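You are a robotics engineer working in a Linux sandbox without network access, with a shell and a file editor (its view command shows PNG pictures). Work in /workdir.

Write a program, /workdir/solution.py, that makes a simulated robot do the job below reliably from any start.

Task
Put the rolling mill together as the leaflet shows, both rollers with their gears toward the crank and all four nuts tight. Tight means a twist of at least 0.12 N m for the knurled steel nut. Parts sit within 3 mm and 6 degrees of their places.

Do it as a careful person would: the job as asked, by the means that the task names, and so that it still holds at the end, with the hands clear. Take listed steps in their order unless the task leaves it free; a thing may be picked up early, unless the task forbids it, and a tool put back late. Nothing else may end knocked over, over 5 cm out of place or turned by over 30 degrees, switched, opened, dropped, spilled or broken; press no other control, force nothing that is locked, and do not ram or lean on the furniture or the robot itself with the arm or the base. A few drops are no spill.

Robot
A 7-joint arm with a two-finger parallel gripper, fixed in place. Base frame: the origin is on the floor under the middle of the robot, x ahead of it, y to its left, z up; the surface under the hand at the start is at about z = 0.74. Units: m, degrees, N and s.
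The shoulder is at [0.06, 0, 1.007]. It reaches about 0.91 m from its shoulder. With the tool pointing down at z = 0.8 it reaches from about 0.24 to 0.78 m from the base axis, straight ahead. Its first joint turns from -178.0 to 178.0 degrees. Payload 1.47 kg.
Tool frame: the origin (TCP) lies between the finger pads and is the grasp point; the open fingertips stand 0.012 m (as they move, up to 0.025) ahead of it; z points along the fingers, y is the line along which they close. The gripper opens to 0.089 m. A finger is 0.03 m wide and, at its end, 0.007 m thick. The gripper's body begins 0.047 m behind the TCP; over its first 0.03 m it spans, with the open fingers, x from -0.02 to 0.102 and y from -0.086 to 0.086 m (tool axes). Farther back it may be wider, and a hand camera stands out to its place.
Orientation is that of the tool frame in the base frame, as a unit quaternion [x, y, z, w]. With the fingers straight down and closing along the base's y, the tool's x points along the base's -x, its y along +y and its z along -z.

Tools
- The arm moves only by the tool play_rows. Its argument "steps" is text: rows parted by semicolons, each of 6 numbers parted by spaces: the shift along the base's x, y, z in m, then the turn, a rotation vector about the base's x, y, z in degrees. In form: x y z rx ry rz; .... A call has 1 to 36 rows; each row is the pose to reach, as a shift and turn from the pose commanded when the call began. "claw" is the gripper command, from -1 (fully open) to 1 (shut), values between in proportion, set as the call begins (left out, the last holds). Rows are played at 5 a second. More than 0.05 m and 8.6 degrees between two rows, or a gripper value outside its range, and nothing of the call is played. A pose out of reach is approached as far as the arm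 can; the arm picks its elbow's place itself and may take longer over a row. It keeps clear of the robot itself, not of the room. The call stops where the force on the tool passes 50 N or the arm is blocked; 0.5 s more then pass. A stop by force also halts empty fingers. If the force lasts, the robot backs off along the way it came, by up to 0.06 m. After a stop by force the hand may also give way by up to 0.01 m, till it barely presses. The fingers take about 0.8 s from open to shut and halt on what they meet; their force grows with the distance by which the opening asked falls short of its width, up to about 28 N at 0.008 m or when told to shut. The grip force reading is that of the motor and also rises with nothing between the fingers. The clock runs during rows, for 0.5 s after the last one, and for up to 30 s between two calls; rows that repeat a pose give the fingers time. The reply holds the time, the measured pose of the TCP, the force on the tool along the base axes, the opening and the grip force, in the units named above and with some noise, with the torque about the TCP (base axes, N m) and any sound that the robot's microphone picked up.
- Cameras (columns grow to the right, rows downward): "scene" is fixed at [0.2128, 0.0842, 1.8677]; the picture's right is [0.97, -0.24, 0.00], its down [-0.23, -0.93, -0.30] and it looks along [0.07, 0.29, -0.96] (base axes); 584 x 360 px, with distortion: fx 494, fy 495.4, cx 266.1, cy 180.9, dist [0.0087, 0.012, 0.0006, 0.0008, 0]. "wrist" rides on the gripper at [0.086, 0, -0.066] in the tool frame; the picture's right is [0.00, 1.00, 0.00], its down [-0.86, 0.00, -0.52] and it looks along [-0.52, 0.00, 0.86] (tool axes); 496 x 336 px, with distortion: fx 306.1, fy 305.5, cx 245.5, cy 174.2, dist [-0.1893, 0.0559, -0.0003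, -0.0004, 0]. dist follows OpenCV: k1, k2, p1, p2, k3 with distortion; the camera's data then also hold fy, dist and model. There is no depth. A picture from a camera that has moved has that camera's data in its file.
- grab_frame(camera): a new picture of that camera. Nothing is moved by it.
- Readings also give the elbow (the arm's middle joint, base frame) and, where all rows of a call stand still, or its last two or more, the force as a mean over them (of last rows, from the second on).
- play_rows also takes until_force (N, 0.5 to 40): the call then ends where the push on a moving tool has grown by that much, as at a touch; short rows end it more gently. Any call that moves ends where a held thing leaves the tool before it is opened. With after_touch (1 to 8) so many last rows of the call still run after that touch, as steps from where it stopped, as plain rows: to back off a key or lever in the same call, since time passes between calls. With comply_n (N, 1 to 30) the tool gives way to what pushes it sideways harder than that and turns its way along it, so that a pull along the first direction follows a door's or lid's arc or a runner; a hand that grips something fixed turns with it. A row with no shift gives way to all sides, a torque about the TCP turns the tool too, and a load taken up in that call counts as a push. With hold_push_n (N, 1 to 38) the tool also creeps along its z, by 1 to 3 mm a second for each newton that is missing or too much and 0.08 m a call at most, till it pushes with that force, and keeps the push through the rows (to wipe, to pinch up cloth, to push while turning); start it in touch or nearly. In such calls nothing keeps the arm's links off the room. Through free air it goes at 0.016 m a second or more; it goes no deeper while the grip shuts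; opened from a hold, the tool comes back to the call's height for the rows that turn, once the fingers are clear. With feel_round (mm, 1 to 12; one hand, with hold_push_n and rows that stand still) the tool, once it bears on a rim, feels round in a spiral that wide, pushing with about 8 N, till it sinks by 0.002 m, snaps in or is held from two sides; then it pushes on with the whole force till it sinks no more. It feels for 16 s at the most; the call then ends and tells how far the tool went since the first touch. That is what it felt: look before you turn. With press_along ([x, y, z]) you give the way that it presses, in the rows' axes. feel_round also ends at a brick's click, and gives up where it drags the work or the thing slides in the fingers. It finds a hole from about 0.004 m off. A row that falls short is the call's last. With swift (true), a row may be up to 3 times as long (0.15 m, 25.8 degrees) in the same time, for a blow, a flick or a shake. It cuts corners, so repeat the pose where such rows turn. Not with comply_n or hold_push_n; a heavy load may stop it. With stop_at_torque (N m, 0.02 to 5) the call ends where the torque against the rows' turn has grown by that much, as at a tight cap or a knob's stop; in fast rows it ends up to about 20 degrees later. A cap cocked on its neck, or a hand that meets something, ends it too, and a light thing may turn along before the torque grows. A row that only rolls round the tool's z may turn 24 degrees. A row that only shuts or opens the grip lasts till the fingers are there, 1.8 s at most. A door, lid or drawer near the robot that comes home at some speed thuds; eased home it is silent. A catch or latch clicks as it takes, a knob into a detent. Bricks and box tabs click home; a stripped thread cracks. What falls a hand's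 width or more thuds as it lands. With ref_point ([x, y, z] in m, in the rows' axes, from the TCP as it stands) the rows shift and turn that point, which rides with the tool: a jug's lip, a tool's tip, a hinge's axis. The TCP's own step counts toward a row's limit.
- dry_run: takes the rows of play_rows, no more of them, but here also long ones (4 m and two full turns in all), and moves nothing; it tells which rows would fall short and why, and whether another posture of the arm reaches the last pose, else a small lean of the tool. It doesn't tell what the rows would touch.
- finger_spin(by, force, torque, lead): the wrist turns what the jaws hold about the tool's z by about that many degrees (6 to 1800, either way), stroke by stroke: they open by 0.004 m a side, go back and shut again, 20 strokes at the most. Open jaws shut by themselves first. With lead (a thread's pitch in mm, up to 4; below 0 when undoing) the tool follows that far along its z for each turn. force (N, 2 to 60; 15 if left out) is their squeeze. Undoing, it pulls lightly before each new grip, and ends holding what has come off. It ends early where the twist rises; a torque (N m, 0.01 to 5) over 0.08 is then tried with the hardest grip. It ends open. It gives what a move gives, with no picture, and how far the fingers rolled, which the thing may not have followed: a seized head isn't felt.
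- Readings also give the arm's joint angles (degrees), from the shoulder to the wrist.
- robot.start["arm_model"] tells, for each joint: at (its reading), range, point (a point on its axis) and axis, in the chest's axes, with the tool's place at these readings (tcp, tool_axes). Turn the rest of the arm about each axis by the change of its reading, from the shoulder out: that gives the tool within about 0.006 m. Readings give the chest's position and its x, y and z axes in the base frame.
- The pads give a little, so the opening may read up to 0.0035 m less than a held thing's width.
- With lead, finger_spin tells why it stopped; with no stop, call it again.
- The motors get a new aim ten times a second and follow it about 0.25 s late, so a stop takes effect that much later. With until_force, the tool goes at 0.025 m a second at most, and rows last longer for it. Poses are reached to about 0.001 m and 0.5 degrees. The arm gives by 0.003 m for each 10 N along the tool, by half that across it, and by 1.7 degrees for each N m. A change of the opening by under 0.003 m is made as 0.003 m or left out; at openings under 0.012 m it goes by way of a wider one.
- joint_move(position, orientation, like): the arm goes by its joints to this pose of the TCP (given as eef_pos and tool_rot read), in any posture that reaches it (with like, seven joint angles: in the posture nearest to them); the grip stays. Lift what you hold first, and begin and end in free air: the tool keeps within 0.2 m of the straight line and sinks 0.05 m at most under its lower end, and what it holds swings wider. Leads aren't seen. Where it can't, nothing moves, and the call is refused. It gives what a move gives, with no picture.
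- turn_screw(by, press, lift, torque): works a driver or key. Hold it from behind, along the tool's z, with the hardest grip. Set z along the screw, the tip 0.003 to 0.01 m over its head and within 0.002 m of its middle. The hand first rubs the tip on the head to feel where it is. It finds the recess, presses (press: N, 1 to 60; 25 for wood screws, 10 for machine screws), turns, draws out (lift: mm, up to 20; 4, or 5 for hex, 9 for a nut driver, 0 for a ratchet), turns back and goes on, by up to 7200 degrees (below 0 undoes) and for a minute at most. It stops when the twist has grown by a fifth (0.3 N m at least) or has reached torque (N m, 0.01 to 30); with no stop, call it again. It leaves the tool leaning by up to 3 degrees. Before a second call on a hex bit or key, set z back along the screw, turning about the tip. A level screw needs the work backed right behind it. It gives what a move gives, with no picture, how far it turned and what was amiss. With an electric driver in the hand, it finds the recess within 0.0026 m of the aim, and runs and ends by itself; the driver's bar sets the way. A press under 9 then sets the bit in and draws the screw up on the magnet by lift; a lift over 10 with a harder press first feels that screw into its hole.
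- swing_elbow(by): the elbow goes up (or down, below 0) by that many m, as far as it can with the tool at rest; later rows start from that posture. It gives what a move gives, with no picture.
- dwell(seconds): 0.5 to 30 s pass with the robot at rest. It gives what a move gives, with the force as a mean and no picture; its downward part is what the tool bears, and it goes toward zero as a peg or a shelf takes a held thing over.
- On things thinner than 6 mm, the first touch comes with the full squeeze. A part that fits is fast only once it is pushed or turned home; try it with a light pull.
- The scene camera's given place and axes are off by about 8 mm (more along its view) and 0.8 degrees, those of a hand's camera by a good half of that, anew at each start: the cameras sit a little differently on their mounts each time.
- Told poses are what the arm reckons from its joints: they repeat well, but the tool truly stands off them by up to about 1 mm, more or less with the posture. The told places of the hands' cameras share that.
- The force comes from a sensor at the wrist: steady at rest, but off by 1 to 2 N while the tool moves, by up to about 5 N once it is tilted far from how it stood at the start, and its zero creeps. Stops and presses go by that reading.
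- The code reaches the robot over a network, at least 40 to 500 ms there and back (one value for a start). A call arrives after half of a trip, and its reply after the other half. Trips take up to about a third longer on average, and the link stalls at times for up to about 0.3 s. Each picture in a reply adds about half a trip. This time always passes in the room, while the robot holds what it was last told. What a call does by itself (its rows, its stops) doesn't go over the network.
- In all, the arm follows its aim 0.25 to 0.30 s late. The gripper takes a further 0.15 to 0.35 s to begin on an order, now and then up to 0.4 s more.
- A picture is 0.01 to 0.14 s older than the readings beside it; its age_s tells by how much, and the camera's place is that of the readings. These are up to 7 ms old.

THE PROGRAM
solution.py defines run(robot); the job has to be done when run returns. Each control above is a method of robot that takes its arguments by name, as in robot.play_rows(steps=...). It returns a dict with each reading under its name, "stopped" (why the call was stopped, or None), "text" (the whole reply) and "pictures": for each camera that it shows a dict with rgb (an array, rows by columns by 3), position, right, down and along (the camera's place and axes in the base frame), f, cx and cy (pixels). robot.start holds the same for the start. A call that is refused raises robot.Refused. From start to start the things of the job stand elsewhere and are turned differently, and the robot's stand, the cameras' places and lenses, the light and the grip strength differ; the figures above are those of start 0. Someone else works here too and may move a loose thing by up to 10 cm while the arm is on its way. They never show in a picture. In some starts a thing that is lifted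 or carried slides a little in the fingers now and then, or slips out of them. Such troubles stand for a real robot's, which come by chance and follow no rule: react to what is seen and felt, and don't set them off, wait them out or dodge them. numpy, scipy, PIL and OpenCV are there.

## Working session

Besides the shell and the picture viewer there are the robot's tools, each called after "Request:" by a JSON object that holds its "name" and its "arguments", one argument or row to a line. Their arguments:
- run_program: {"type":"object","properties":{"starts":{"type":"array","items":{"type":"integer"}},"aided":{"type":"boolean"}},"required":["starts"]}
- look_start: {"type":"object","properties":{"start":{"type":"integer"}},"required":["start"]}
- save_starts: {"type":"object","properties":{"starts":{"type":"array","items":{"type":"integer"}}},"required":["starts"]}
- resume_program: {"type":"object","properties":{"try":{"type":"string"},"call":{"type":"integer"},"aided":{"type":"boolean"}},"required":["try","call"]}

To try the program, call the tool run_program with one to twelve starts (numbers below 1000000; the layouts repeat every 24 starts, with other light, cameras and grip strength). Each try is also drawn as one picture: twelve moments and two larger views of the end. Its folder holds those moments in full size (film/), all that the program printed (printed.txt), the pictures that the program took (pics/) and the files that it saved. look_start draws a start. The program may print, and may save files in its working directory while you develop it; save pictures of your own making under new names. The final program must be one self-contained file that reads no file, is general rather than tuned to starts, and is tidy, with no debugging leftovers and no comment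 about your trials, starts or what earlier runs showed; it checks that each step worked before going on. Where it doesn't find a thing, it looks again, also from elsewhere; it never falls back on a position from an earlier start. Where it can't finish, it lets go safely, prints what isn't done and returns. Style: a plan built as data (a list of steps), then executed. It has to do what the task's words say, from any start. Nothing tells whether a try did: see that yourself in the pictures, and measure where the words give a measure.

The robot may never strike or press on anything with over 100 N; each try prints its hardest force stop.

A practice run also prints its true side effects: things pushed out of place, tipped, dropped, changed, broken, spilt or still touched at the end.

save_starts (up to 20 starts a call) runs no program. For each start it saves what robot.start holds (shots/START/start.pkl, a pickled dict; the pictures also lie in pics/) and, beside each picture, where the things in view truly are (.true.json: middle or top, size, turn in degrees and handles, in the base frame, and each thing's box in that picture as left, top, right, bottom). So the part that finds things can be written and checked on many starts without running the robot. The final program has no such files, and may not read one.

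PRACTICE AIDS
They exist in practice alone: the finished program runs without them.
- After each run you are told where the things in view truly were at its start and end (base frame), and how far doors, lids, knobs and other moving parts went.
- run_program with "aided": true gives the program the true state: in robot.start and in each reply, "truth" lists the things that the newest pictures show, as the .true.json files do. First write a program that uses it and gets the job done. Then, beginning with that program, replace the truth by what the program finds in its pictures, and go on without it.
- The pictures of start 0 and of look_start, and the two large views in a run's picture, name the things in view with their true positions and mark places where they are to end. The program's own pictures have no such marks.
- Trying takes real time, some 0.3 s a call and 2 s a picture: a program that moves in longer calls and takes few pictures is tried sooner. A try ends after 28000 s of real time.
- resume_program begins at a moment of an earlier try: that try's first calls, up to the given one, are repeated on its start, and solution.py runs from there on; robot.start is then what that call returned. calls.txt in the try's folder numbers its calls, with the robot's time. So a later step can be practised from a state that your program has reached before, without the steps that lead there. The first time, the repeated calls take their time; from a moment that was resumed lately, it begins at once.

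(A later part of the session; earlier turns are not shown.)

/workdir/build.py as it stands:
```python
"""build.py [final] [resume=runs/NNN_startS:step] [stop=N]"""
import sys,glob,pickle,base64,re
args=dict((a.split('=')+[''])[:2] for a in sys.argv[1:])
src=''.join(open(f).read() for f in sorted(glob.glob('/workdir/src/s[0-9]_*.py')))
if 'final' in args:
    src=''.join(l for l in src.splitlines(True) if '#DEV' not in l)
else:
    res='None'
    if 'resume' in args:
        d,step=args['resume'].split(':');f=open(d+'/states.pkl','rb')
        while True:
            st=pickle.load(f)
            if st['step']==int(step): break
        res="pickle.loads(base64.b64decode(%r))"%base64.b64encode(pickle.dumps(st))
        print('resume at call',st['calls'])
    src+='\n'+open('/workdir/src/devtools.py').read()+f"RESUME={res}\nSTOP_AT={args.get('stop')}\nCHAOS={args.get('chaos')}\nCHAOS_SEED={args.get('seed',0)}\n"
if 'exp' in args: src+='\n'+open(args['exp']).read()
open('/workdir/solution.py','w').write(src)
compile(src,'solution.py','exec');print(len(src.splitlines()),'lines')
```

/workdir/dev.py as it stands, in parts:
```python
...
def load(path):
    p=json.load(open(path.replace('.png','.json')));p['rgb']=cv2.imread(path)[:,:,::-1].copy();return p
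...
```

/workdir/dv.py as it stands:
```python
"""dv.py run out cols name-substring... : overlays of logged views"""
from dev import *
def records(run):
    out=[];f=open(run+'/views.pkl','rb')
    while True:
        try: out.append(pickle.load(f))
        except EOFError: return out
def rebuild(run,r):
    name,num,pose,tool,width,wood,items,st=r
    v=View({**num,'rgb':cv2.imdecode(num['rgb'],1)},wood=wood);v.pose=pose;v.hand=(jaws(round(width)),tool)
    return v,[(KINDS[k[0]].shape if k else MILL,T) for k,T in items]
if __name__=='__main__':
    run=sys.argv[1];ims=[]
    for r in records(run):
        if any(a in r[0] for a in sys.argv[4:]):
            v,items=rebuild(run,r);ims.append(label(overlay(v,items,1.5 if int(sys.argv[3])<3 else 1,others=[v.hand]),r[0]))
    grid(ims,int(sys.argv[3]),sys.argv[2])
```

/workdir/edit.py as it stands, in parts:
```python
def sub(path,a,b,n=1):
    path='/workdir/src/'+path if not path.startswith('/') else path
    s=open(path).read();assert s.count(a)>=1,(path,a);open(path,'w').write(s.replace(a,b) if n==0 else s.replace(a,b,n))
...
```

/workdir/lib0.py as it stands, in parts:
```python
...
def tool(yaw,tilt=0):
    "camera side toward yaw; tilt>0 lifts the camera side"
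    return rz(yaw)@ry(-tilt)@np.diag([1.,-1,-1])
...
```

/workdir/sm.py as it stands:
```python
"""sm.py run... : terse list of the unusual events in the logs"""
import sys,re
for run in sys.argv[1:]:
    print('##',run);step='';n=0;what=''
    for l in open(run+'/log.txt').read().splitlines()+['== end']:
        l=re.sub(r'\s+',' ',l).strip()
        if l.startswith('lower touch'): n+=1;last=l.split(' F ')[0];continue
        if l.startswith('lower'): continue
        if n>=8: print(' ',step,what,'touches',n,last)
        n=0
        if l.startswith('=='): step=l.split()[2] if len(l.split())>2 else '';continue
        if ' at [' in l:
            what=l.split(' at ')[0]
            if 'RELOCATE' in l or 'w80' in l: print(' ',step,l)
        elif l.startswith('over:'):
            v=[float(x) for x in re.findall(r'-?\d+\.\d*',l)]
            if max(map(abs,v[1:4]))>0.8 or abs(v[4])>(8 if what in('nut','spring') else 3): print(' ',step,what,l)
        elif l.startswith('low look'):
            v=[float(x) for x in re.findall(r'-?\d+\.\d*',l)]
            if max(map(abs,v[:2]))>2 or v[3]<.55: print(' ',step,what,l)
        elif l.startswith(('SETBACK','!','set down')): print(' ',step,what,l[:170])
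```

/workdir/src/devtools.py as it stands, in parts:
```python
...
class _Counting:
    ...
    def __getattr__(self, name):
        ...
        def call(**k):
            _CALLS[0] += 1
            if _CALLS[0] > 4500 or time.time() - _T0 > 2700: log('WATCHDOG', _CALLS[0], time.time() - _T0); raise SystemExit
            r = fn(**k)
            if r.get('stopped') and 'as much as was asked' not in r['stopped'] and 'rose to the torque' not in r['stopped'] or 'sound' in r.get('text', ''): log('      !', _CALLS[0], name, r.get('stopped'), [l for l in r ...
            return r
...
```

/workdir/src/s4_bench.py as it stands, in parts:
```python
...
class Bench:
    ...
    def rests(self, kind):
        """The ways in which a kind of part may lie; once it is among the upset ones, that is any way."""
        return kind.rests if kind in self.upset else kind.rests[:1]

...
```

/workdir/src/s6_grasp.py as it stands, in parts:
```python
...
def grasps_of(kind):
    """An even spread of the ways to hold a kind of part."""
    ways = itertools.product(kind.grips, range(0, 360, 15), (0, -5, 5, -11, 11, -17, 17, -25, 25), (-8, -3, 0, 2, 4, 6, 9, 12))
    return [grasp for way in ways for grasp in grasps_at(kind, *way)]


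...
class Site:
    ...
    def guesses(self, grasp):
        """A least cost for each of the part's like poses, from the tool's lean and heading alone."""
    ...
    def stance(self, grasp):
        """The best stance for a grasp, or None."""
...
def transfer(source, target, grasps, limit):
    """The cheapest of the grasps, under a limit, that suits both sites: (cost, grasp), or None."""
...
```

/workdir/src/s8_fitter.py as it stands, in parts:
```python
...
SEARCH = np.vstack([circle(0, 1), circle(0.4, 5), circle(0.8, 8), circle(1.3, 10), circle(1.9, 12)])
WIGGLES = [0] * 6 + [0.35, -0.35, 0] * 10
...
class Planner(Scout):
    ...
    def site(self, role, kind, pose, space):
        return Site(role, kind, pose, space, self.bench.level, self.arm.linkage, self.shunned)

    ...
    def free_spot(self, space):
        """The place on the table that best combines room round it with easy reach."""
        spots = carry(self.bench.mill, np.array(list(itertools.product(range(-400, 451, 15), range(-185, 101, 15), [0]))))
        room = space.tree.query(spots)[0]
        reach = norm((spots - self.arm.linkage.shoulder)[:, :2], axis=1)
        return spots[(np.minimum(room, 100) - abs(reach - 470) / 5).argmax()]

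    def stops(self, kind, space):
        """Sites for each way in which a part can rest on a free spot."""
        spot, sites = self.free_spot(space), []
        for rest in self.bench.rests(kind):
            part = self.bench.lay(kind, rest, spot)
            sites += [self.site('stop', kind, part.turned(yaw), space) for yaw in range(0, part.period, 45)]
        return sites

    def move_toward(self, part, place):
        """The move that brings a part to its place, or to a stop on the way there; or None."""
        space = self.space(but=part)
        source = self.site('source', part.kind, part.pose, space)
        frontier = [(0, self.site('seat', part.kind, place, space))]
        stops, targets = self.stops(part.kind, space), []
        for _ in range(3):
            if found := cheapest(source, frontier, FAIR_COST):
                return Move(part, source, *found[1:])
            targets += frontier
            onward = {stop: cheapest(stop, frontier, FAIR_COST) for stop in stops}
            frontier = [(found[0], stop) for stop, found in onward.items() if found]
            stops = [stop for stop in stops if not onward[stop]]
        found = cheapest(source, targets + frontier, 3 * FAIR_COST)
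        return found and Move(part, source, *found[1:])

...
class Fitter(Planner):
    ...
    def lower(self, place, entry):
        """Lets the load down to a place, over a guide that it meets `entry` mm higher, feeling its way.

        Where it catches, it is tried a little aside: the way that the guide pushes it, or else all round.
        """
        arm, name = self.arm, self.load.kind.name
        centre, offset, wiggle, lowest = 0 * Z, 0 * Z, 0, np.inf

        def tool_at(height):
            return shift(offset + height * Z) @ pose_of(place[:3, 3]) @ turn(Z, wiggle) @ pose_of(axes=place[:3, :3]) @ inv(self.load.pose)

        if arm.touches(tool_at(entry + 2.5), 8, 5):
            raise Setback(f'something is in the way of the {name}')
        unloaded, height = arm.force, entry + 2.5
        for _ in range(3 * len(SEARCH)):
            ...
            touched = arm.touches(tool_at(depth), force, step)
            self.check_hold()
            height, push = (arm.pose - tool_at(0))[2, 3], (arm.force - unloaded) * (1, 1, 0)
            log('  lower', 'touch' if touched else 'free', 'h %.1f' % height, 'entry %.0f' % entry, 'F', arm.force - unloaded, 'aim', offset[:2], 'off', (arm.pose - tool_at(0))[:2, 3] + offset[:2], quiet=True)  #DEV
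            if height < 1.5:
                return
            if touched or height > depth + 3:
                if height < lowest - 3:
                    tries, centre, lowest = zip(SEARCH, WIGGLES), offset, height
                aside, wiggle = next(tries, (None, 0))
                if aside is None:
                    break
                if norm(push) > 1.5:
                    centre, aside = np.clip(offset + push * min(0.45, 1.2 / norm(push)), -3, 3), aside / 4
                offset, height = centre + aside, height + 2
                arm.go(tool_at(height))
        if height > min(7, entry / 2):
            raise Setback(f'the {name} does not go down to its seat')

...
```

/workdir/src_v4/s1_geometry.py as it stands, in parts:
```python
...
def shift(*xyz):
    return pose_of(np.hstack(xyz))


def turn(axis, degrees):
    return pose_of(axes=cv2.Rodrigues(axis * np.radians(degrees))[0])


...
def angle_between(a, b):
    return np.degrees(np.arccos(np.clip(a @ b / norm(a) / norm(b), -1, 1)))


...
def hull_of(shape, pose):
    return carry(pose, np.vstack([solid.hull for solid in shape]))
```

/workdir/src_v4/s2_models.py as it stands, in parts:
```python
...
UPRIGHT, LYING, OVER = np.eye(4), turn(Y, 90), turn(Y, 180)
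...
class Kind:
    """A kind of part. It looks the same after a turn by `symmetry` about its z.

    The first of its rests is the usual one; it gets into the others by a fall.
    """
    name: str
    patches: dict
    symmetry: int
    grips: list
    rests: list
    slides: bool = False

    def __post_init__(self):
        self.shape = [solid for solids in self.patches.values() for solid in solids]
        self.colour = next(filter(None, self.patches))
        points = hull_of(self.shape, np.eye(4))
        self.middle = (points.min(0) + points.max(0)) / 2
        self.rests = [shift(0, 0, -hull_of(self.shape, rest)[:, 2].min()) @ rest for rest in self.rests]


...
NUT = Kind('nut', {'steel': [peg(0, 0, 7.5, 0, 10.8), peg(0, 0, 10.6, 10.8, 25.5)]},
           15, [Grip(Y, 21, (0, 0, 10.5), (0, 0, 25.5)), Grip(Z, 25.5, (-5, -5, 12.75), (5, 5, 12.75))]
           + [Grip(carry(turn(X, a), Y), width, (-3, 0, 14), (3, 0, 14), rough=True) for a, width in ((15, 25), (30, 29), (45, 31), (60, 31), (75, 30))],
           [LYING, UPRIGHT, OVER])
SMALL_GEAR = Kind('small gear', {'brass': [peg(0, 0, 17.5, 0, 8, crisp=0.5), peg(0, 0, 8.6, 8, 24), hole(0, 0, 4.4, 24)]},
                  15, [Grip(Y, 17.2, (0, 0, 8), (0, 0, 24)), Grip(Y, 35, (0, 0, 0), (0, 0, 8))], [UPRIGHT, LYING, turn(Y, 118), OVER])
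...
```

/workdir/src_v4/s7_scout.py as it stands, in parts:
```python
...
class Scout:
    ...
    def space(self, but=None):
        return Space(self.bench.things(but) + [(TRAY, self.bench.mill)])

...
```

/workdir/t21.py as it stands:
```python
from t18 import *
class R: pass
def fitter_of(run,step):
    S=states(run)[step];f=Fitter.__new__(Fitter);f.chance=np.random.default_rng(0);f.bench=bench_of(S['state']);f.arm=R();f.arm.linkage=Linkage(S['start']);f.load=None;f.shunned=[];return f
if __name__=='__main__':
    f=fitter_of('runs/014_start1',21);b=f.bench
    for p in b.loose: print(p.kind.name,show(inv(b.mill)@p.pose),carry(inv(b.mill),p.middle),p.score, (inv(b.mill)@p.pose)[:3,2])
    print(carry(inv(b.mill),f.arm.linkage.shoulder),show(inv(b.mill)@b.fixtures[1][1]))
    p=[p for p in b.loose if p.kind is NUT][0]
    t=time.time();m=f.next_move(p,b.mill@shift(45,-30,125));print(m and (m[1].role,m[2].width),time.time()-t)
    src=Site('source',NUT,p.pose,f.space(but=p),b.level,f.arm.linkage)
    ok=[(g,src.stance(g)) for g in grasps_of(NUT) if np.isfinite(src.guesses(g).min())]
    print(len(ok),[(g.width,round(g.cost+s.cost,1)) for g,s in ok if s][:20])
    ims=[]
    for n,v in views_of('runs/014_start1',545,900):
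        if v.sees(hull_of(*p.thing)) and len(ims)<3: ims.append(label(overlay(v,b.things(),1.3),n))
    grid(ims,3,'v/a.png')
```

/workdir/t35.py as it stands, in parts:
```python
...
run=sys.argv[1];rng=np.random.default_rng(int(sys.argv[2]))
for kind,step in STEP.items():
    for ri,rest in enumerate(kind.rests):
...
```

```bash
cd /workdir && cat > t37.py <<'EOF'
from t21 import *
f=fitter_of('runs/019_start25',18);b=f.bench;b.upset.add(NUT);b.loose=[p for p in b.loose if p.kind is not NUT]
sp=f.space();stops=f.stops(NUT,sp);print(len(stops),[round(angle_between(s.poses[0,:3,2],Z)) for s in stops])
over=stops[-1];G=grasps_of(NUT);print(len(G))
ok=[(g,over.stance(g)) for g in G if np.isfinite(over.guesses(g).min())]
print(len(ok),sum(s is not None for g,s in ok))
import collections
print(collections.Counter((g.width,round(angle_between(-s.tool[:3,2],Z))) for g,s in ok if s))
for st in stops[:8]:
    r=transfer(over,st,G,40);print(r and (round(r[0],1),r[1].width,round(r[1].cost,1),round(over.stance(r[1]).cost,1),round(st.stance(r[1]).cost,1),round(angle_between(-over.stance(r[1]).tool[:3,2],Z))))
EOF
python t37.py
```

```text
10 [90, 90, 90, 90, 90, 90, 90, 90, 0, 180]
8180
102 102
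Counter({(21, 0): 40, (21, 15): 32, (21, 30): 16, (21, 45): 10, (21, 60): 4})
None
None
None
None
None
None
None
None
```

```bash
cd /workdir && python - <<'EOF'
from edit import *
sub('s2_models.py','''    The first of its rests is the usual one; it gets into the others by a fall.
''','''    The first of its rests is the usual one; it gets into the others by a fall. Let go in one of
    the `tipped` poses, it sinks into the usual rest.
''')
sub('s2_models.py',"    slides: bool = False\n","    slides: bool = False\n    tipped: tuple = ()\n")
sub('s2_models.py',"        self.rests = [shift(0, 0, -hull_of(self.shape, rest)[:, 2].min()) @ rest for rest in self.rests]\n",
"""        self.rests, self.tipped = ([shift(0, 0, -hull_of(self.shape, pose)[:, 2].min()) @ pose for pose in poses]
                                   for poses in (self.rests, self.tipped))
""")
sub('s2_models.py',"           [LYING, UPRIGHT, OVER])\nSMALL","           [LYING, UPRIGHT, OVER], tipped=(turn(Y, 120),))\nSMALL")
sub('s8_fitter.py',"for rest in self.bench.rests(kind):\n            part =","for rest in self.bench.rests(kind) + kind.tipped * (kind in self.bench.upset):\n            part =")
sub('s8_fitter.py','''        space = self.space(but=part)
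        source = self.site(role, part.kind, part.pose, space)
''','''        space = self.space(but=part)
        if norm(self.free_spot(space) - part.middle) < 40:
            return None
        source = self.site(role, part.kind, part.pose, space)
''')
sub('s8_fitter.py',"tries, centre, lowest = zip(SEARCH, WIGGLES), offset, height","tries, centre, lowest = zip(SEARCH if height > near else SEARCH[:6], WIGGLES), offset, height")
sub('s8_fitter.py',"        if height > min(7, entry / 2):\n","        if height > near:\n")
sub('s8_fitter.py',"arm, name = self.arm, self.load.kind.name\n        centre","arm, name, near = self.arm, self.load.kind.name, min(7, entry / 2)\n        centre")
sub('devtools.py',"time.time() - _T0 > 2700","time.time() - _T0 > 3600")
EOF
sed -i 's/^for kind,step in STEP.items():/for kind,step in [(k,s) for k,s in STEP.items() if len(sys.argv)<4 or sys.argv[3] in k.name]:/' t35.py
(python t35.py runs/019_start25 1 nut; python t35.py runs/019_start7 2 nut) > v/t35a.txt 2>&1 & (python t35.py runs/019_start9 3 nut;python t35.py runs/019_start10 4 nut) > v/t35b.txt 2>&1; wait; cat v/t35a.txt v/t35b.txt
```

```text
nut rest 90 [ 362. -108.] seat w21/29 lean 30/60 tilt 0 cost 7.3 6s
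nut rest 0 [ 313. -152.] seat w21/29 lean 0/0 tilt 0 cost 1.3 1s
nut rest 180 [ 344. -140.] stop w21/29 lean 45/15 tilt 120 cost 6.2 9s | seat w21/29 lean 60/60 tilt 0 cost 9.0 1s
nut rest 90 [ 140. -124.] seat w21/29 lean 45/45 tilt 0 cost 6.0 5s
nut rest 0 [ 149. -264.] seat w21/29 lean 0/0 tilt 0 cost 1.5 1s
nut rest 180 [ 118. -175.] stop w21/29 lean 45/15 tilt 120 cost 6.3 9s | seat w21/29 lean 60/60 tilt 0 cost 9.1 1s
nut rest 90 [ 354. -232.] seat w21/29 lean 30/60 tilt 0 cost 7.9 6s
nut rest 0 [ 221. -246.] seat w21/29 lean 0/0 tilt 0 cost 1.4 1s
nut rest 180 [ 174. -281.] stop w21/29 lean 45/15 tilt 120 cost 6.6 10s | seat w21/29 lean 60/60 tilt 0 cost 9.0 1s
nut rest 90 [ 378. -185.] seat w21/29 lean 30/60 tilt 0 cost 7.2 6s
nut rest 0 [ 456. -189.] seat w21/29 lean 0/0 tilt 0 cost 1.3 1s
nut rest 180 [ 370. -175.] stop w21/29 lean 45/15 tilt 120 cost 6.1 8s | seat w21/29 lean 60/60 tilt 0 cost 8.9 1s
```

```bash
cd /workdir && cp -r src src_v5 && python build.py chaos="{'*':0.13,'nut':0.25}"
```

```text
1745 lines
```

Request:
{"name": "run_program", "arguments": {
  "starts": [1,2,3,4,6,26]
}}

```text
start 1: the program ran to its end; ended at 3693 s after 1996 calls; force stops 0; side effects: ml nut on the floor; picture: runs/020_start1/film.png
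truly, at the start (base frame, m): tall bronze bearing middle [0.126, 0.39, 0.753], turned 24.0 degrees; low brass bearing middle [0.304, 0.303, 0.748], turned -53.0 degrees; dark bearing cap middle [0.088, 0.501, 0.749], turned 2.0 degrees; tall bronze bearing middle [0.419, 0.479, 0.753], turned 37.0 degrees; low brass bearing middle [0.505, 0.495, 0.748], turned -140.0 degrees; dark bearing cap middle [0.189, 0.441, 0.749], turned -177.0 degrees; steel roller middle [0.696, 0.096, 0.765], turned 43.0 degrees; steel roller middle [0.749, 0.148, 0.765], turned 43.0 degrees; red spring middle [0.384, 0.353, 0.75], turned 39.0 degrees; red spring middle [0.302, 0.377, 0.75], turned 140.0 degrees; red spring middle [0.437, 0.389, 0.75], turned 102.0 degrees; red spring middle [0.221, 0.31, 0.75], turned -44.0 degrees; green top bridge middle [0.385, 0.162, 0.752], turned -132.0 degrees; small brass gear middle [0.627, 0.339, 0.752], turned -64.0 degrees; small brass gear middle [0.511, 0.195, 0.752], turned 172.0 degrees; large gear with handle middle [0.52, 0.047, 0.766], turned -180.0 degrees
truly, at the end (base frame, m): tall bronze bearing middle [0.518, 0.285, 0.778], turned 135.0 degrees; dark bearing cap middle [0.518, 0.284, 0.836], turned -45.0 degrees; tall bronze bearing middle [0.454, 0.349, 0.778], turned -45.0 degrees; low brass bearing middle [0.454, 0.349, 0.819], turned 135.0 degrees; steel roller middle [0.49, 0.313, 0.791], turned -137.0 degrees; steel roller middle [0.49, 0.313, 0.827], turned -138.0 degrees; red spring middle [0.432, 0.327, 0.801], turned 103.0 degrees; red spring middle [0.475, 0.37, 0.801], turned 27.0 degrees; green top bridge middle [0.486, 0.317, 0.857], turned 135.0 degrees; small brass gear middle [0.627, 0.339, 0.752], turned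 -64.0 degrees; small brass gear middle [0.511, 0.195, 0.752], turned 172.0 degrees; large gear with handle middle [0.52, 0.047, 0.766], turned -180.0 degrees; knurled steel nut middle [0.539, 0.306, 0.871], turned 162.0 degrees; knurled steel nut middle [0.475, 0.369, 0.871], turned 119.0 degrees; knurled steel nut middle [0.433, 0.327, 0.871], turned 44.0 degrees; white gift box middle [0.047, 0.62, 0.759], turned -42.0 degrees
spot_mill 0.8699696660041809
spot_mill 0.8113023638725281
mill [485.94 316.45 739.64   0.     0.   -45.12] share 0.92 views 8 mount [-1.1  -0.31  0.94 -0.35 -0.13  0.16]
mill [485.92 316.41 739.54   0.     0.   -44.95] share 0.90 views 10 mount [-1.19 -0.07  0.89 -0.3  -0.1  -0.02]
parts [2, 1, 1, 2, 2, 2, 2, 4, 4]
Trying to fit a tall bearing: DEV drop.
Trying to fit a low bearing: DEV drop.
Trying to fit the bridge: DEV drop.
Trying to screw on a nut: DEV drop.
Trying to screw on a nut: DEV drop.
Trying to screw on a nut: DEV drop.
Trying to screw on a nut: DEV drop.
Trying to screw on a nut: there is no nut that the hand can bring to its place.
Trying to screw on a nut: there is no nut that the hand can bring to its place.
Trying to screw on a nut: there is no nut that the hand can bring to its place.
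Trying to screw on a nut: there is no nut that the hand can bring to its place.
Trying to screw on a nut: there is no nut that the hand can bring to its place.
Trying to screw on a nut: there is no nut that the hand can bring to its place.
Trying to screw on a nut: there is no nut that the hand can bring to its place.
Trying to screw on a nut: there is no nut that the hand can bring to its place.
Not done: screw on a nut; fit a small gear; fit a small gear; fit the large gear.

start 2: the program ran to its end; ended at 3250 s after 1382 calls; force stops 0; side effects: none; picture: runs/020_start2/film.png
truly, at the start (base frame, m): tall bronze bearing middle [0.438, 0.517, 0.753], turned -163.0 degrees; low brass bearing middle [0.207, 0.512, 0.748], turned -39.0 degrees; dark bearing cap middle [0.243, 0.374, 0.749], turned -4.0 degrees; tall bronze bearing middle [0.508, 0.445, 0.753], turned -97.0 degrees; low brass bearing middle [0.394, 0.424, 0.748], turned 23.0 degrees; dark bearing cap middle [0.354, 0.629, 0.749], turned -22.0 degrees; steel roller middle [0.696, 0.096, 0.765], turned 43.0 degrees; steel roller middle [0.749, 0.148, 0.765], turned 43.0 degrees; red spring middle [0.269, 0.504, 0.75], turned -168.0 degrees; red spring middle [0.354, 0.359, 0.75], turned 71.0 degrees; red spring middle [0.34, 0.47, 0.75], turned -158.0 degrees; red spring middle [0.618, 0.339, 0.75], turned 76.0 degrees; green top bridge middle [0.364, 0.176, 0.752], turned -32.0 degrees; small brass gear middle [0.873, 0.281, 0.752], turned 131.0 degrees; small brass gear middle [0.591, 0.266, 0.752], turned -14.0 degrees; large gear with handle middle [0.513, 0.105, 0.766], turned -161.0 degrees
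truly, at the end (base frame, m): tall bronze bearing middle [0.518, 0.284, 0.778], turned 135.0 degrees; low brass bearing middle [0.518, 0.285, 0.819], turned -45.0 degrees; dark bearing cap middle [0.454, 0.348, 0.836], turned -45.0 degrees; tall bronze bearing middle [0.454, 0.349, 0.778], turned -45.0 degrees; low brass bearing middle [0.454, 0.349, 0.819], turned -45.0 degrees; dark bearing cap middle [0.518, 0.285, 0.836], turned -45.0 degrees; steel roller middle [0.49, 0.313, 0.791], turned -136.0 degrees; steel roller middle [0.49, 0.313, 0.827], turned -135.0 degrees; red spring middle [0.496, 0.263, 0.801], turned -179.0 degrees; red spring middle [0.432, 0.326, 0.801], turned 176.0 degrees; green top bridge middle [0.486, 0.316, 0.857], turned -45.0 degrees; small brass gear middle [0.518, 0.285, 0.869], turned 87.0 degrees; small brass gear middle [0.454, 0.348, 0.869], turned 90.0 degrees; large gear with handle middle [0.487, 0.316, 0.883], turned 136.0 degrees; knurled steel nut middle [0.496, 0.263, 0.871], turned 30.0 degrees; knurled steel nut middle [0.475, 0.369, 0.871], turned 135.0 degrees
spot_mill 0.880821943283081
spot_mill 0.7615247368812561
mill [486.07 315.78 739.51   0.     0.   -45.05] share 0.92 views 8 mount [-4.33 -1.04  6.28 -0.35  0.31 -0.07]
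mill [486.06 315.78 739.43   0.     0.   -44.97] share 0.90 views 10 mount [-4.32 -0.84  6.12 -0.32  0.31 -0.17]
parts [2, 1, 1, 2, 2, 2, 2, 4, 4]
Trying to fit a spring: DEV drop.
Trying to lay in the upper roller: DEV drop.
Trying to fit a bearing cap: DEV drop.
Trying to fit a small gear: the arm was stopped: out of reach.
The rolling mill is together.

start 3: the program ran to its end; ended at 3150 s after 1466 calls; force stops 0; side effects: none; picture: runs/020_start3/film.png
truly, at the start (base frame, m): tall bronze bearing middle [0.536, 0.261, 0.753], turned -119.0 degrees; low brass bearing middle [0.509, 0.149, 0.748], turned 79.0 degrees; dark bearing cap middle [0.603, 0.145, 0.749], turned -147.0 degrees; tall bronze bearing middle [0.433, 0.286, 0.753], turned -143.0 degrees; low brass bearing middle [0.365, 0.21, 0.748], turned -175.0 degrees; dark bearing cap middle [0.407, 0.116, 0.749], turned -96.0 degrees; steel roller middle [0.51, -0.375, 0.765], turned -2.0 degrees; steel roller middle [0.584, -0.375, 0.765], turned -2.0 degrees; red spring middle [0.653, 0.057, 0.75], turned 1.0 degrees; red spring middle [0.428, 0.168, 0.75], turned 14.0 degrees; red spring middle [0.545, 0.012, 0.75], turned -118.0 degrees; red spring middle [0.539, 0.094, 0.75], turned 38.0 degrees; green top bridge middle [0.404, -0.003, 0.752], turned -64.0 degrees; small brass gear middle [0.417, -0.355, 0.752], turned -143.0 degrees; small brass gear middle [0.464, -0.22, 0.752], turned 23.0 degrees; large gear with handle middle [0.342, -0.187, 0.766], turned -126.0 degrees
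truly, at the end (base frame, m): tall bronze bearing middle [0.517, -0.024, 0.778], turned -90.0 degrees; low brass bearing middle [0.517, -0.024, 0.819], turned 90.0 degrees; dark bearing cap middle [0.517, -0.025, 0.836], turned -90.0 degrees; tall bronze bearing middle [0.517, -0.115, 0.778], turned -90.0 degrees; low brass bearing middle [0.517, -0.115, 0.819], turned 90.0 degrees; dark bearing cap middle [0.517, -0.115, 0.836], turned -90.0 degrees; steel roller middle [0.517, -0.075, 0.827], turned 178.0 degrees; steel roller middle [0.517, -0.075, 0.791], turned 179.0 degrees; red spring middle [0.486, -0.115, 0.801], turned -15.0 degrees; green top bridge middle [0.517, -0.07, 0.857], turned -90.0 degrees; small brass gear middle [0.517, -0.115, 0.869], turned -112.0 degrees; small brass gear middle [0.517, -0.025, 0.869], turned 38.0 degrees; large gear with handle middle [0.517, -0.07, 0.883], turned 90.0 degrees; knurled steel nut middle [0.547, -0.025, 0.871], turned 118.0 degrees; knurled steel nut middle [0.487, -0.025, 0.871], turned 30.0 degrees; knurled steel nut middle [0.487, -0.115, 0.871], turned 20.0 degrees
spot_mill 0.5
spot_mill 0.5186061859130859
spot_mill 0.8901848793029785
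mill [515.75 -68.71 739.63   0.     0.   -89.81] share 0.87 views 8 mount [-4.79 -0.93 -0.92 -0.47  0.25 -0.44]
mill [515.74 -68.7  739.92   0.     0.   -89.99] share 0.88 views 10 mount [-4.43 -0.42 -0.78 -0.37  0.17 -0.29]
parts [2, 1, 1, 2, 2, 2, 2, 4, 4]
Trying to fit a tall bearing: the jaws did not get the tall bearing.
Trying to screw on a nut: DEV drop.
Trying to screw on a nut: DEV drop.
Trying to screw on a nut: DEV drop.
The rolling mill is together.

start 4: the program ran to its end; ended at 3326 s after 1419 calls; force stops 0; side effects: none; picture: runs/020_start4/film.png
truly, at the start (base frame, m): tall bronze bearing middle [0.612, 0.177, 0.753], turned -178.0 degrees; low brass bearing middle [0.449, 0.212, 0.748], turned -32.0 degrees; dark bearing cap middle [0.308, 0.252, 0.749], turned -87.0 degrees; tall bronze bearing middle [0.489, 0.04, 0.753], turned -63.0 degrees; low brass bearing middle [0.607, 0.101, 0.748], turned 87.0 degrees; dark bearing cap middle [0.613, -0.065, 0.749], turned 36.0 degrees; steel roller middle [0.51, -0.425, 0.765], turned -2.0 degrees; steel roller middle [0.584, -0.425, 0.765], turned -2.0 degrees; red spring middle [0.419, 0.107, 0.75], turned 177.0 degrees; red spring middle [0.306, 0.054, 0.75], turned -22.0 degrees; red spring middle [0.531, -0.032, 0.75], turned 82.0 degrees; red spring middle [0.427, -0.079, 0.75], turned -116.0 degrees; green top bridge middle [0.355, -0.074, 0.752], turned -91.0 degrees; small brass gear middle [0.376, -0.458, 0.752], turned -161.0 degrees; small brass gear middle [0.353, -0.223, 0.752], turned 41.0 degrees; large gear with handle middle [0.521, -0.255, 0.766], turned 78.0 degrees
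truly, at the end (base frame, m): tall bronze bearing middle [0.517, -0.165, 0.778], turned -90.0 degrees; low brass bearing middle [0.517, -0.165, 0.819], turned -90.0 degrees; dark bearing cap middle [0.517, -0.165, 0.836], turned -90.0 degrees; tall bronze bearing middle [0.517, -0.074, 0.778], turned -90.0 degrees; low brass bearing middle [0.517, -0.074, 0.819], turned 90.0 degrees; dark bearing cap middle [0.517, -0.075, 0.836], turned 90.0 degrees; steel roller middle [0.517, -0.125, 0.791], turned 177.0 degrees; steel roller middle [0.517, -0.125, 0.827], turned 177.0 degrees; red spring middle [0.487, -0.165, 0.801], turned 0.0 degrees; green top bridge middle [0.517, -0.119, 0.857], turned -90.0 degrees; small brass gear middle [0.517, -0.165, 0.869], turned -116.0 degrees; small brass gear middle [0.517, -0.074, 0.869], turned 70.0 degrees; large gear with handle middle [0.517, -0.12, 0.883], turned 90.0 degrees; knurled steel nut middle [0.487, -0.165, 0.871], turned -15.0 degrees; knurled steel nut middle [0.487, -0.075, 0.871], turned -76.0 degrees; knurled steel nut middle [0.547, -0.075, 0.871], turned 90.0 degrees
spot_mill 0.927214503288269
spot_mill 0.9256234169006348
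mill [ 517.02 -119.6   740.42   -0.     -0.    -90.12] share 0.91 views 8 mount [-0.27  2.71 -5.85  0.37  0.31  0.13]
mill [ 517.   -119.57  740.39   -0.     -0.    -90.03] share 0.90 views 10 mount [-0.21  2.95 -5.77  0.42  0.3   0.02]
parts [2, 1, 1, 2, 2, 2, 2, 4, 4]
Trying to fit a tall bearing: DEV drop.
Trying to fit a spring: DEV drop.
Trying to screw on a nut: DEV drop.
Trying to screw on a nut: DEV drop.
The rolling mill is together.

start 6: the program ran to its end; ended at 2215 s after 1333 calls; force stops 2, the hardest at 59 N; side effects: none; picture: runs/020_start6/film.png
truly, at the start (base frame, m): tall bronze bearing middle [0.323, 0.399, 0.753], turned 12.0 degrees; low brass bearing middle [0.482, 0.137, 0.748], turned 117.0 degrees; dark bearing cap middle [0.585, 0.364, 0.749], turned 174.0 degrees; tall bronze bearing middle [0.768, 0.401, 0.753], turned 108.0 degrees; low brass bearing middle [0.665, 0.245, 0.748], turned -104.0 degrees; dark bearing cap middle [0.512, 0.313, 0.749], turned -12.0 degrees; steel roller middle [0.56, -0.275, 0.765], turned -2.0 degrees; steel roller middle [0.634, -0.275, 0.765], turned -2.0 degrees; red spring middle [0.461, 0.193, 0.75], turned 139.0 degrees; red spring middle [0.569, 0.223, 0.75], turned 145.0 degrees; red spring middle [0.481, -0.031, 0.75], turned 142.0 degrees; red spring middle [0.359, 0.202, 0.75], turned -178.0 degrees; green top bridge middle [0.414, 0.329, 0.752], turned -106.0 degrees; small brass gear middle [0.824, -0.171, 0.752], turned 64.0 degrees; small brass gear middle [0.545, -0.101, 0.752], turned 134.0 degrees; large gear with handle middle [0.65, 0.15, 0.766], turned 171.0 degrees
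truly, at the end (base frame, m): tall bronze bearing middle [0.566, -0.015, 0.778], turned -90.0 degrees; low brass bearing middle [0.567, 0.075, 0.819], turned 90.0 degrees; dark bearing cap middle [0.585, 0.364, 0.749], turned 174.0 degrees; tall bronze bearing middle [0.566, 0.076, 0.778], turned -90.0 degrees; low brass bearing middle [0.643, 0.167, 0.758], turned 137.0 degrees; dark bearing cap middle [0.512, 0.313, 0.749], turned -12.0 degrees; steel roller middle [0.597, -0.28, 0.766], turned 180.0 degrees; steel roller middle [0.566, 0.025, 0.791], turned 179.0 degrees; red spring middle [0.537, 0.075, 0.801], turned 93.0 degrees; red spring middle [0.597, -0.015, 0.801], turned 101.0 degrees; red spring middle [0.598, 0.075, 0.801], turned 167.0 degrees; red spring middle [0.537, -0.015, 0.801], turned 142.0 degrees; green top bridge middle [0.414, 0.329, 0.752], turned -106.0 degrees; small brass gear middle [0.824, -0.171, 0.752], turned 64.0 degrees; small brass gear middle [0.545, -0.101, 0.752], turned 134.0 degrees; large gear with handle middle [0.65, 0.15, 0.766], turned 171.0 degrees
spot_mill 0.7912511229515076
spot_mill 0.7784388661384583
mill [565.85  29.69 739.18   0.     0.   -89.72] share 0.89 views 8 mount [-5.27 -1.59 11.09  0.1   0.16 -0.36]
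mill [565.91  29.74 739.26   0.     0.   -89.99] share 0.89 views 10 mount [-4.47 -1.52 10.96  0.1  -0.02 -0.11]
parts [2, 1, 1, 2, 2, 2, 2, 4, 4]
Trying to lay in the lower roller: DEV drop.
Trying to lay in the lower roller: the arm was stopped: stopped in row 8: the force on the tool passed its limit at 59 N (the readings are from after the stop); the commanded pose is now the measured one.
Trying to lay in the lower roller: the arm was stopped: stopped in row 8: the force on the tool passed its limit at 50 N (the readings are from after the stop); the commanded pose is now the measured one.
Trying to fit a spring: the jaws did not get the spring.
Trying to fit a low bearing: the low bearing does not go down to its seat.
Trying to fit a low bearing: DEV drop.
Trying to fit a low bearing: there is no low bearing that the hand can bring to its place.
Trying to fit a low bearing: there is no low bearing that the hand can bring to its place.
Trying to fit a low bearing: there is no low bearing that the hand can bring to its place.
Trying to fit a low bearing: there is no low bearing that the hand can bring to its place.
Trying to fit a low bearing: there is no low bearing that the hand can bring to its place.
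Trying to fit a low bearing: there is no low bearing that the hand can bring to its place.
Trying to fit a low bearing: there is no low bearing that the hand can bring to its place.
Trying to fit a low bearing: there is no low bearing that the hand can bring to its place.
Not done: fit a low bearing; lay in the upper roller; fit a bearing cap; fit a bearing cap; fit the bridge; screw on a nut; screw on a nut; screw on a nut; screw on a nut; fit a small gear; fit a small gear; fit the large gear.

start 26: the program ran to its end; ended at 3327 s after 1578 calls; force stops 0; side effects: none; picture: runs/020_start26/film.png
truly, at the start (base frame, m): tall bronze bearing middle [0.438, 0.517, 0.753], turned -163.0 degrees; low brass bearing middle [0.207, 0.512, 0.748], turned -39.0 degrees; dark bearing cap middle [0.243, 0.374, 0.749], turned -4.0 degrees; tall bronze bearing middle [0.508, 0.445, 0.753], turned -97.0 degrees; low brass bearing middle [0.394, 0.424, 0.748], turned 23.0 degrees; dark bearing cap middle [0.354, 0.629, 0.749], turned -22.0 degrees; steel roller middle [0.696, 0.096, 0.765], turned 43.0 degrees; steel roller middle [0.749, 0.148, 0.765], turned 43.0 degrees; red spring middle [0.269, 0.504, 0.75], turned -168.0 degrees; red spring middle [0.354, 0.359, 0.75], turned 71.0 degrees; red spring middle [0.34, 0.47, 0.75], turned -158.0 degrees; red spring middle [0.618, 0.339, 0.75], turned 76.0 degrees; green top bridge middle [0.364, 0.176, 0.752], turned -32.0 degrees; small brass gear middle [0.873, 0.281, 0.752], turned 131.0 degrees; small brass gear middle [0.591, 0.266, 0.752], turned -14.0 degrees; large gear with handle middle [0.513, 0.105, 0.766], turned -161.0 degrees
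truly, at the end (base frame, m): tall bronze bearing middle [0.518, 0.285, 0.778], turned -45.0 degrees; low brass bearing middle [0.518, 0.285, 0.819], turned -45.0 degrees; dark bearing cap middle [0.454, 0.348, 0.836], turned -45.0 degrees; tall bronze bearing middle [0.454, 0.349, 0.778], turned -45.0 degrees; low brass bearing middle [0.454, 0.349, 0.819], turned -45.0 degrees; dark bearing cap middle [0.518, 0.285, 0.836], turned -45.0 degrees; steel roller middle [0.49, 0.313, 0.791], turned -136.0 degrees; steel roller middle [0.489, 0.314, 0.827], turned -137.0 degrees; red spring middle [0.496, 0.263, 0.801], turned -165.0 degrees; green top bridge middle [0.486, 0.317, 0.857], turned -45.0 degrees; small brass gear middle [0.518, 0.285, 0.869], turned 108.0 degrees; small brass gear middle [0.454, 0.348, 0.869], turned 90.0 degrees; large gear with handle middle [0.486, 0.317, 0.883], turned 135.0 degrees; knurled steel nut middle [0.496, 0.263, 0.871], turned 30.0 degrees; knurled steel nut middle [0.475, 0.369, 0.871], turned 135.0 degrees; knurled steel nut middle [0.433, 0.327, 0.871], turned 45.0 degrees
spot_mill 0.8788418769836426
spot_mill 0.8204852342605591
mill [485.93 315.97 739.69   0.     0.   -44.96] share 0.88 views 8 mount [-2.87  1.98  0.85 -0.25  0.11 -0.27]
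mill [485.89 316.   739.61   0.     0.   -44.93] share 0.86 views 10 mount [-2.7   2.07  0.73 -0.24  0.07 -0.33]
parts [2, 1, 1, 2, 2, 2, 2, 4, 4]
Trying to fit a tall bearing: the arm was stopped: stopped in row 4: the held thing left the tool; the commanded pose is now the measured one.
Trying to fit a tall bearing: the arm was stopped: stopped in row 3: the held thing left the tool; the commanded pose is now the measured one.
Trying to screw on a nut: DEV drop.
Trying to fit a small gear: DEV drop.
Trying to fit a small gear: the arm was stopped: stopped in row 5: the held thing left the tool; the commanded pose is now the measured one.
The rolling mill is together.
```

```bash
cd /workdir && python sm.py runs/020_start{1,2,3,4,26} | cut -c1-150 | grep -v "set down h -\?0\.\|over:" ; sed -n '/== step 4/,/== step 5/p;/== step 10/,$p' runs/020_start6/log.txt | grep -v "^travel\|pic\|lower touch" | cut -c1-150 | head -70
```

```text
## runs/020_start1
  3 tall bearing SETBACK DEV drop
  8 spring touches 12 lower touch h 62.1 entry 77
  10 low bearing SETBACK DEV drop
  10 low bearing at [-143. -135. 10.] tilt 90 direct w80/88 lean 30/60
  14 bridge SETBACK DEV drop
  16 nut SETBACK DEV drop
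  16 nut SETBACK DEV drop
  16 nut at [ -79. -200. 11.] tilt 90 RELOCATE(90) w21/29 lean 0/0
  16 nut SETBACK DEV drop
  16 nut SETBACK DEV drop
  16 nut at [137. 142. 11.] tilt 90 RELOCATE(90) w31/40 lean 44/18
  16 nut set down h 1.2
  18 nut SETBACK there is no nut that the hand can bring to its place
  18 nut SETBACK there is no nut that the hand can bring to its place
  18 nut SETBACK there is no nut that the hand can bring to its place
  18 nut SETBACK there is no nut that the hand can bring to its place
  18 nut SETBACK there is no nut that the hand can bring to its place
  18 nut SETBACK there is no nut that the hand can bring to its place
  18 nut SETBACK there is no nut that the hand can bring to its place
  18 nut SETBACK there is no nut that the hand can bring to its place
## runs/020_start2
  6 spring SETBACK DEV drop
  11 roller SETBACK DEV drop
  13 bearing cap SETBACK DEV drop
  20 small gear SETBACK the arm was stopped: out of reach
## runs/020_start3
  3 tall bearing SETBACK the jaws did not get the tall bearing
  11 roller low look [-2.2 -0.62 0. ] score 0.93
  12 bearing cap touches 12 lower touch h 17.3 entry 32
  15 nut SETBACK DEV drop
  16 nut SETBACK DEV drop
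  16 nut at [ 230. -109. 13.] tilt 180 RELOCATE(120) w21/29 lean 45/15
  17 nut at [399. -35. 11.] tilt 90 RELOCATE(90) w25/33 lean 0/0
  17 nut SETBACK DEV drop
## runs/020_start4
  3 tall bearing SETBACK DEV drop
  8 spring SETBACK DEV drop
  8 spring at [-175. -210. 7.] tilt 90 RELOCATE(90) w15/23 lean 30/30
  8 spring low look [-4.08 -1.86 0. ] score 0.90
  15 nut SETBACK DEV drop
  17 nut SETBACK DEV drop
## runs/020_start26
  2 tall bearing ! 79 play_rows stopped in row 4: the held thing left the tool; the commanded pose is now the measured one []
  2 tall bearing SETBACK the arm was stopped: stopped in row 4: the held thing left the tool; the commanded pose is now the measured one
  3 tall bearing ! 221 play_rows stopped in row 3: the held thing left the tool; the commanded pose is now the measured one []
  3 tall bearing SETBACK the arm was stopped: stopped in row 3: the held thing left the tool; the commanded pose is now the measured one
  4 roller low look [-2.14 -2. 0. ] score 0.81
  16 nut SETBACK DEV drop
  16 nut at [ 293. -201. 13.] tilt 180 RELOCATE(120) w21/29 lean 45/15
  20 small gear SETBACK DEV drop
  20 small gear at [257. 264. 12.] tilt 180 RELOCATE(90) w35/45 lean 45/45
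  20 small gear ! 1408 play_rows stopped in row 5: the held thing left the tool; the commanded pose is now the measured one []
  20 small gear SETBACK the arm was stopped: stopped in row 5: the held thing left the tool; the commanded pose is now the measured one
  20 small gear at [252. 262. 12.] tilt 180 RELOCATE(90) w35/45 lean 45/45
  20 small gear set down h 1.2
== step 4 lay in the lower roller call 179 clock 313.4 real 296
roller at [305.  -8.  25.] tilt 90 direct w35/45 lean 0/0
 low look [0.86 0.24 0.  ] score 0.89
 gripped w 34.3 F [-0.43  1.42 -0.02] in hand [0.01 0.21 0.28] share 0.44
  SETBACK DEV drop
roller at [305.  67.  25.] tilt 90 RELOCATE(90) w15/23 lean 0/0
 low look [ 0.29 -0.33  0.  ] score 0.49
 gripped w 15.6 F [ 0.46  0.3  -0.1 ] in hand [0.   0.21 0.63] share 0.00
      ! 257 play_rows stopped in row 8: the force on the tool passed its limit at 59 N (the readings are from after the stop); the commanded pose is n
  SETBACK the arm was stopped: stopped in row 8: the force on the tool passed its limit at 59 N (the readings are from after the stop); the commanded 
      ! 263 play_rows stopped in row 8: the force on the tool passed its limit at 50 N (the readings are from after the stop); the commanded pose is n
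  SETBACK the arm was stopped: stopped in row 8: the force on the tool passed its limit at 50 N (the readings are from after the stop); the commanded 
  set down h 43.6
roller at [ 263. -136.   18.] tilt 90 direct w35/45 lean 0/0
 low look [-0.62 -0.57  0.  ] score 0.79
 gripped w 34.3 F [-0.72  1.    0.14] in hand [0.22 0.21 0.12] share 0.26
 over: w 34.3 slid [-0.46  0.   -0.51] turn -0.2
 mill seen [ 0.   -0.09] share 0.78
  roller ends [ 2.55 -2.75]
 seated 4 at 0: 1.52 above: 1.12 h 5
== step 5 fit a spring call 331 clock 573.4 real 414
== step 10 fit a low bearing call 821 clock 1406.4 real 842
  SETBACK there is no low bearing that the hand can bring to its place
  SETBACK there is no low bearing that the hand can bring to its place
  SETBACK there is no low bearing that the hand can bring to its place
  SETBACK there is no low bearing that the hand can bring to its place
  SETBACK there is no low bearing that the hand can bring to its place
  SETBACK there is no low bearing that the hand can bring to its place
  SETBACK there is no low bearing that the hand can bring to its place
  SETBACK there is no low bearing that the hand can bring to its place
```

```bash
cd /workdir && sed -n '/== step 9/,/== step 10/p' runs/020_start6/log.txt | grep -v "^travel" | cut -c1-130 | awk '/lower touch/{n++; if(n%6!=1) next} {print}' | head -60; sed -n '/== step 20/,/== step 21/p' runs/020_start2/log.txt | cut -c1-170| head -12; python dv.py runs/020_start6 v/a.png 4 04_0 ; python - <<'EOF'
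from dv import *
print([r[0] for r in records('runs/020_start6') if r[0].startswith(('dbg_04','dbg_09'))])
EOF
```

```text
== step 9 fit a low bearing call 570 clock 1021.9 real 625
low bearing at [-108.  -85.    8.] tilt 0 direct w20/28 lean 0/0
 low look [ 0.4  -0.12  0.  ] score 0.92
   pic dbg_09_074_low
 gripped w 19.9 F [-0.55  0.51  0.3 ] in hand [ 0.55  0.22 -0.01] share 0.62
   pic dbg_09_075_grip
 over: w 19.9 slid [0.01 0.   0.01] turn -1.2
 mill seen [-0.18 -0.14] share 0.73
   pic dbg_09_076_over
  lower touch h 53.7 entry 60 F [0.8 0.2 0.3] aim [0. 0.] off [ 0.23 -0.22]
  lower free h 37.8 entry 60 F [0.2 0.  0.2] aim [0. 0.] off [ 0.43 -0.02]
  lower touch h 10.0 entry 60 F [-0.8 -0.2  1.4] aim [-0.32 -0.24] off [ 1.93 -0.42]
  lower touch h 9.9 entry 60 F [-0.1  0.1  1.4] aim [-0.8  0. ] off [ 1.93 -0.32]
  lower touch h 9.9 entry 60 F [-0.8 -0.1  1.1] aim [ 0.5  -0.21] off [2.03 0.08]
  lower touch h 9.8 entry 60 F [-0.7 -0.1  1. ] aim [ 0.8  -1.76] off [ 2.03 -0.12]
  lower touch h 9.9 entry 60 F [-0.8 -1.1  1.2] aim [0.51 0.97] off [1.83 0.58]
  lower touch h 9.8 entry 60 F [-1.7  0.   0.8] aim [ 0.13 -3.  ] off [1.83 0.08]
  SETBACK the low bearing does not go down to its seat
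   pic dbg_09_077_trouble
  set down h 9.0
   pic dbg_09_078_round
   pic dbg_09_079_round
   pic dbg_09_080_round
   pic dbg_09_081_round
 seated 4 at 0: 0.45 above: 0.32 h 23
   pic dbg_09_082_round
   pic dbg_09_083_round
   pic dbg_09_084_round
   pic dbg_09_085_round
 rests ['1.41', '0.79', '1.08'] 5
low bearing at [-215.   98.    8.] tilt 0 direct w20/28 lean 15/15
 low look [-0.08  0.02  0.  ] score 0.91
   pic dbg_09_086_low
 gripped w 19.9 F [-1.09  0.12 -0.3 ] in hand [ 0.18  0.48 -0.12] share 0.43
   pic dbg_09_087_grip
  SETBACK DEV drop
   pic dbg_09_088_trouble
   pic dbg_09_089_round
   pic dbg_09_090_round
   pic dbg_09_091_round
   pic dbg_09_092_round
 rests ['1.38', '0.77', '1.05'] 5
low bearing at [ 260. -140.    8.] tilt 0 direct w20/28 lean 15/15
 low look [ 0.36 -0.62  0.  ] score 0.91
   pic dbg_09_093_low
 gripped w 19.9 F [-1.28  0.56  0.  ] in hand [-0.26 -0.2  -0.43] share 0.64
   pic dbg_09_094_grip
 over: w 19.9 slid [ 0.01 -0.    0.01] turn 0.1
 mill seen [ 0.34 -0.1 ] share 0.77
   pic dbg_09_095_over
  lower free h 36.9 entry 60 F [ 0.  -0.2 -0.3] aim [0. 0.] off [0.57 0.66]
  lower free h 3.8 entry 60 F [ 0.  -0.4 -0.2] aim [0. 0.] off [0.27 0.36]
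   pic dbg_09_096_round
   pic dbg_09_097_round
   pic dbg_09_098_round
   pic dbg_09_099_round
 seated 4 at 0: 1.69 above: 1.27 h 5
== step 10 fit a low bearing call 821 clock 1406.4 real 842
== step 20 fit a small gear call 1252 clock 2999.9 real 1249
travel 0 J [19.7 58.7 -1.4 44.4  1.3 46.  -0.4] dJ 1 err [-0.63  0.12  0.26 -0.13 -0.11 -0.05]
small gear at [298. 249.  12.] tilt 0 direct w17/25 lean 45/45
travel 0 J [ 17.7  59.6   0.7  49.4  17.1  27.8 -24.2] dJ 1 err [-0.17 -0.3   0.34 -0.06 -0.13 -0.11]
 low look [0.56 0.19 0.  ] score 0.83
   pic dbg_20_167_low
 gripped w 17.9 F [ 0.36  1.1  -1.65] in hand [-0.44  0.46 -0.17] share 0.54
   pic dbg_20_168_grip
  SETBACK the arm was stopped: out of reach
   pic dbg_20_169_trouble
travel 0 J [ 86.9  -9.6   3.  140.9 -63.6  42.6 106.9] dJ 3 err [ 0.01 -0.42 -0.75 -0.17 -0.    0.08]
  set down h 0.4
['dbg_04_015_low', 'dbg_04_016_grip', 'dbg_04_017_trouble', 'dbg_04_018_low', 'dbg_04_019_grip', 'dbg_04_020_trouble', 'dbg_04_021_trouble', 'dbg_04_022_low', 'dbg_04_023_grip', 'dbg_04_024_over', 'dbg_04_025_round', 'dbg_04_026_round', 'dbg_04_027_round', 'dbg_04_028_round', 'dbg_09_074_low', 'dbg_09_075_grip', 'dbg_09_076_over', 'dbg_09_077_trouble', 'dbg_09_078_round', 'dbg_09_079_round', 'dbg_09_080_round', 'dbg_09_081_round', 'dbg_09_082_round', 'dbg_09_083_round', 'dbg_09_084_round', 'dbg_09_085_round', 'dbg_09_086_low', 'dbg_09_087_grip', 'dbg_09_088_trouble', 'dbg_09_089_round', 'dbg_09_090_round', 'dbg_09_091_round', 'dbg_09_092_round', 'dbg_09_093_low', 'dbg_09_094_grip', 'dbg_09_095_over', 'dbg_09_096_round', 'dbg_09_097_round', 'dbg_09_098_round', 'dbg_09_099_round']
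```

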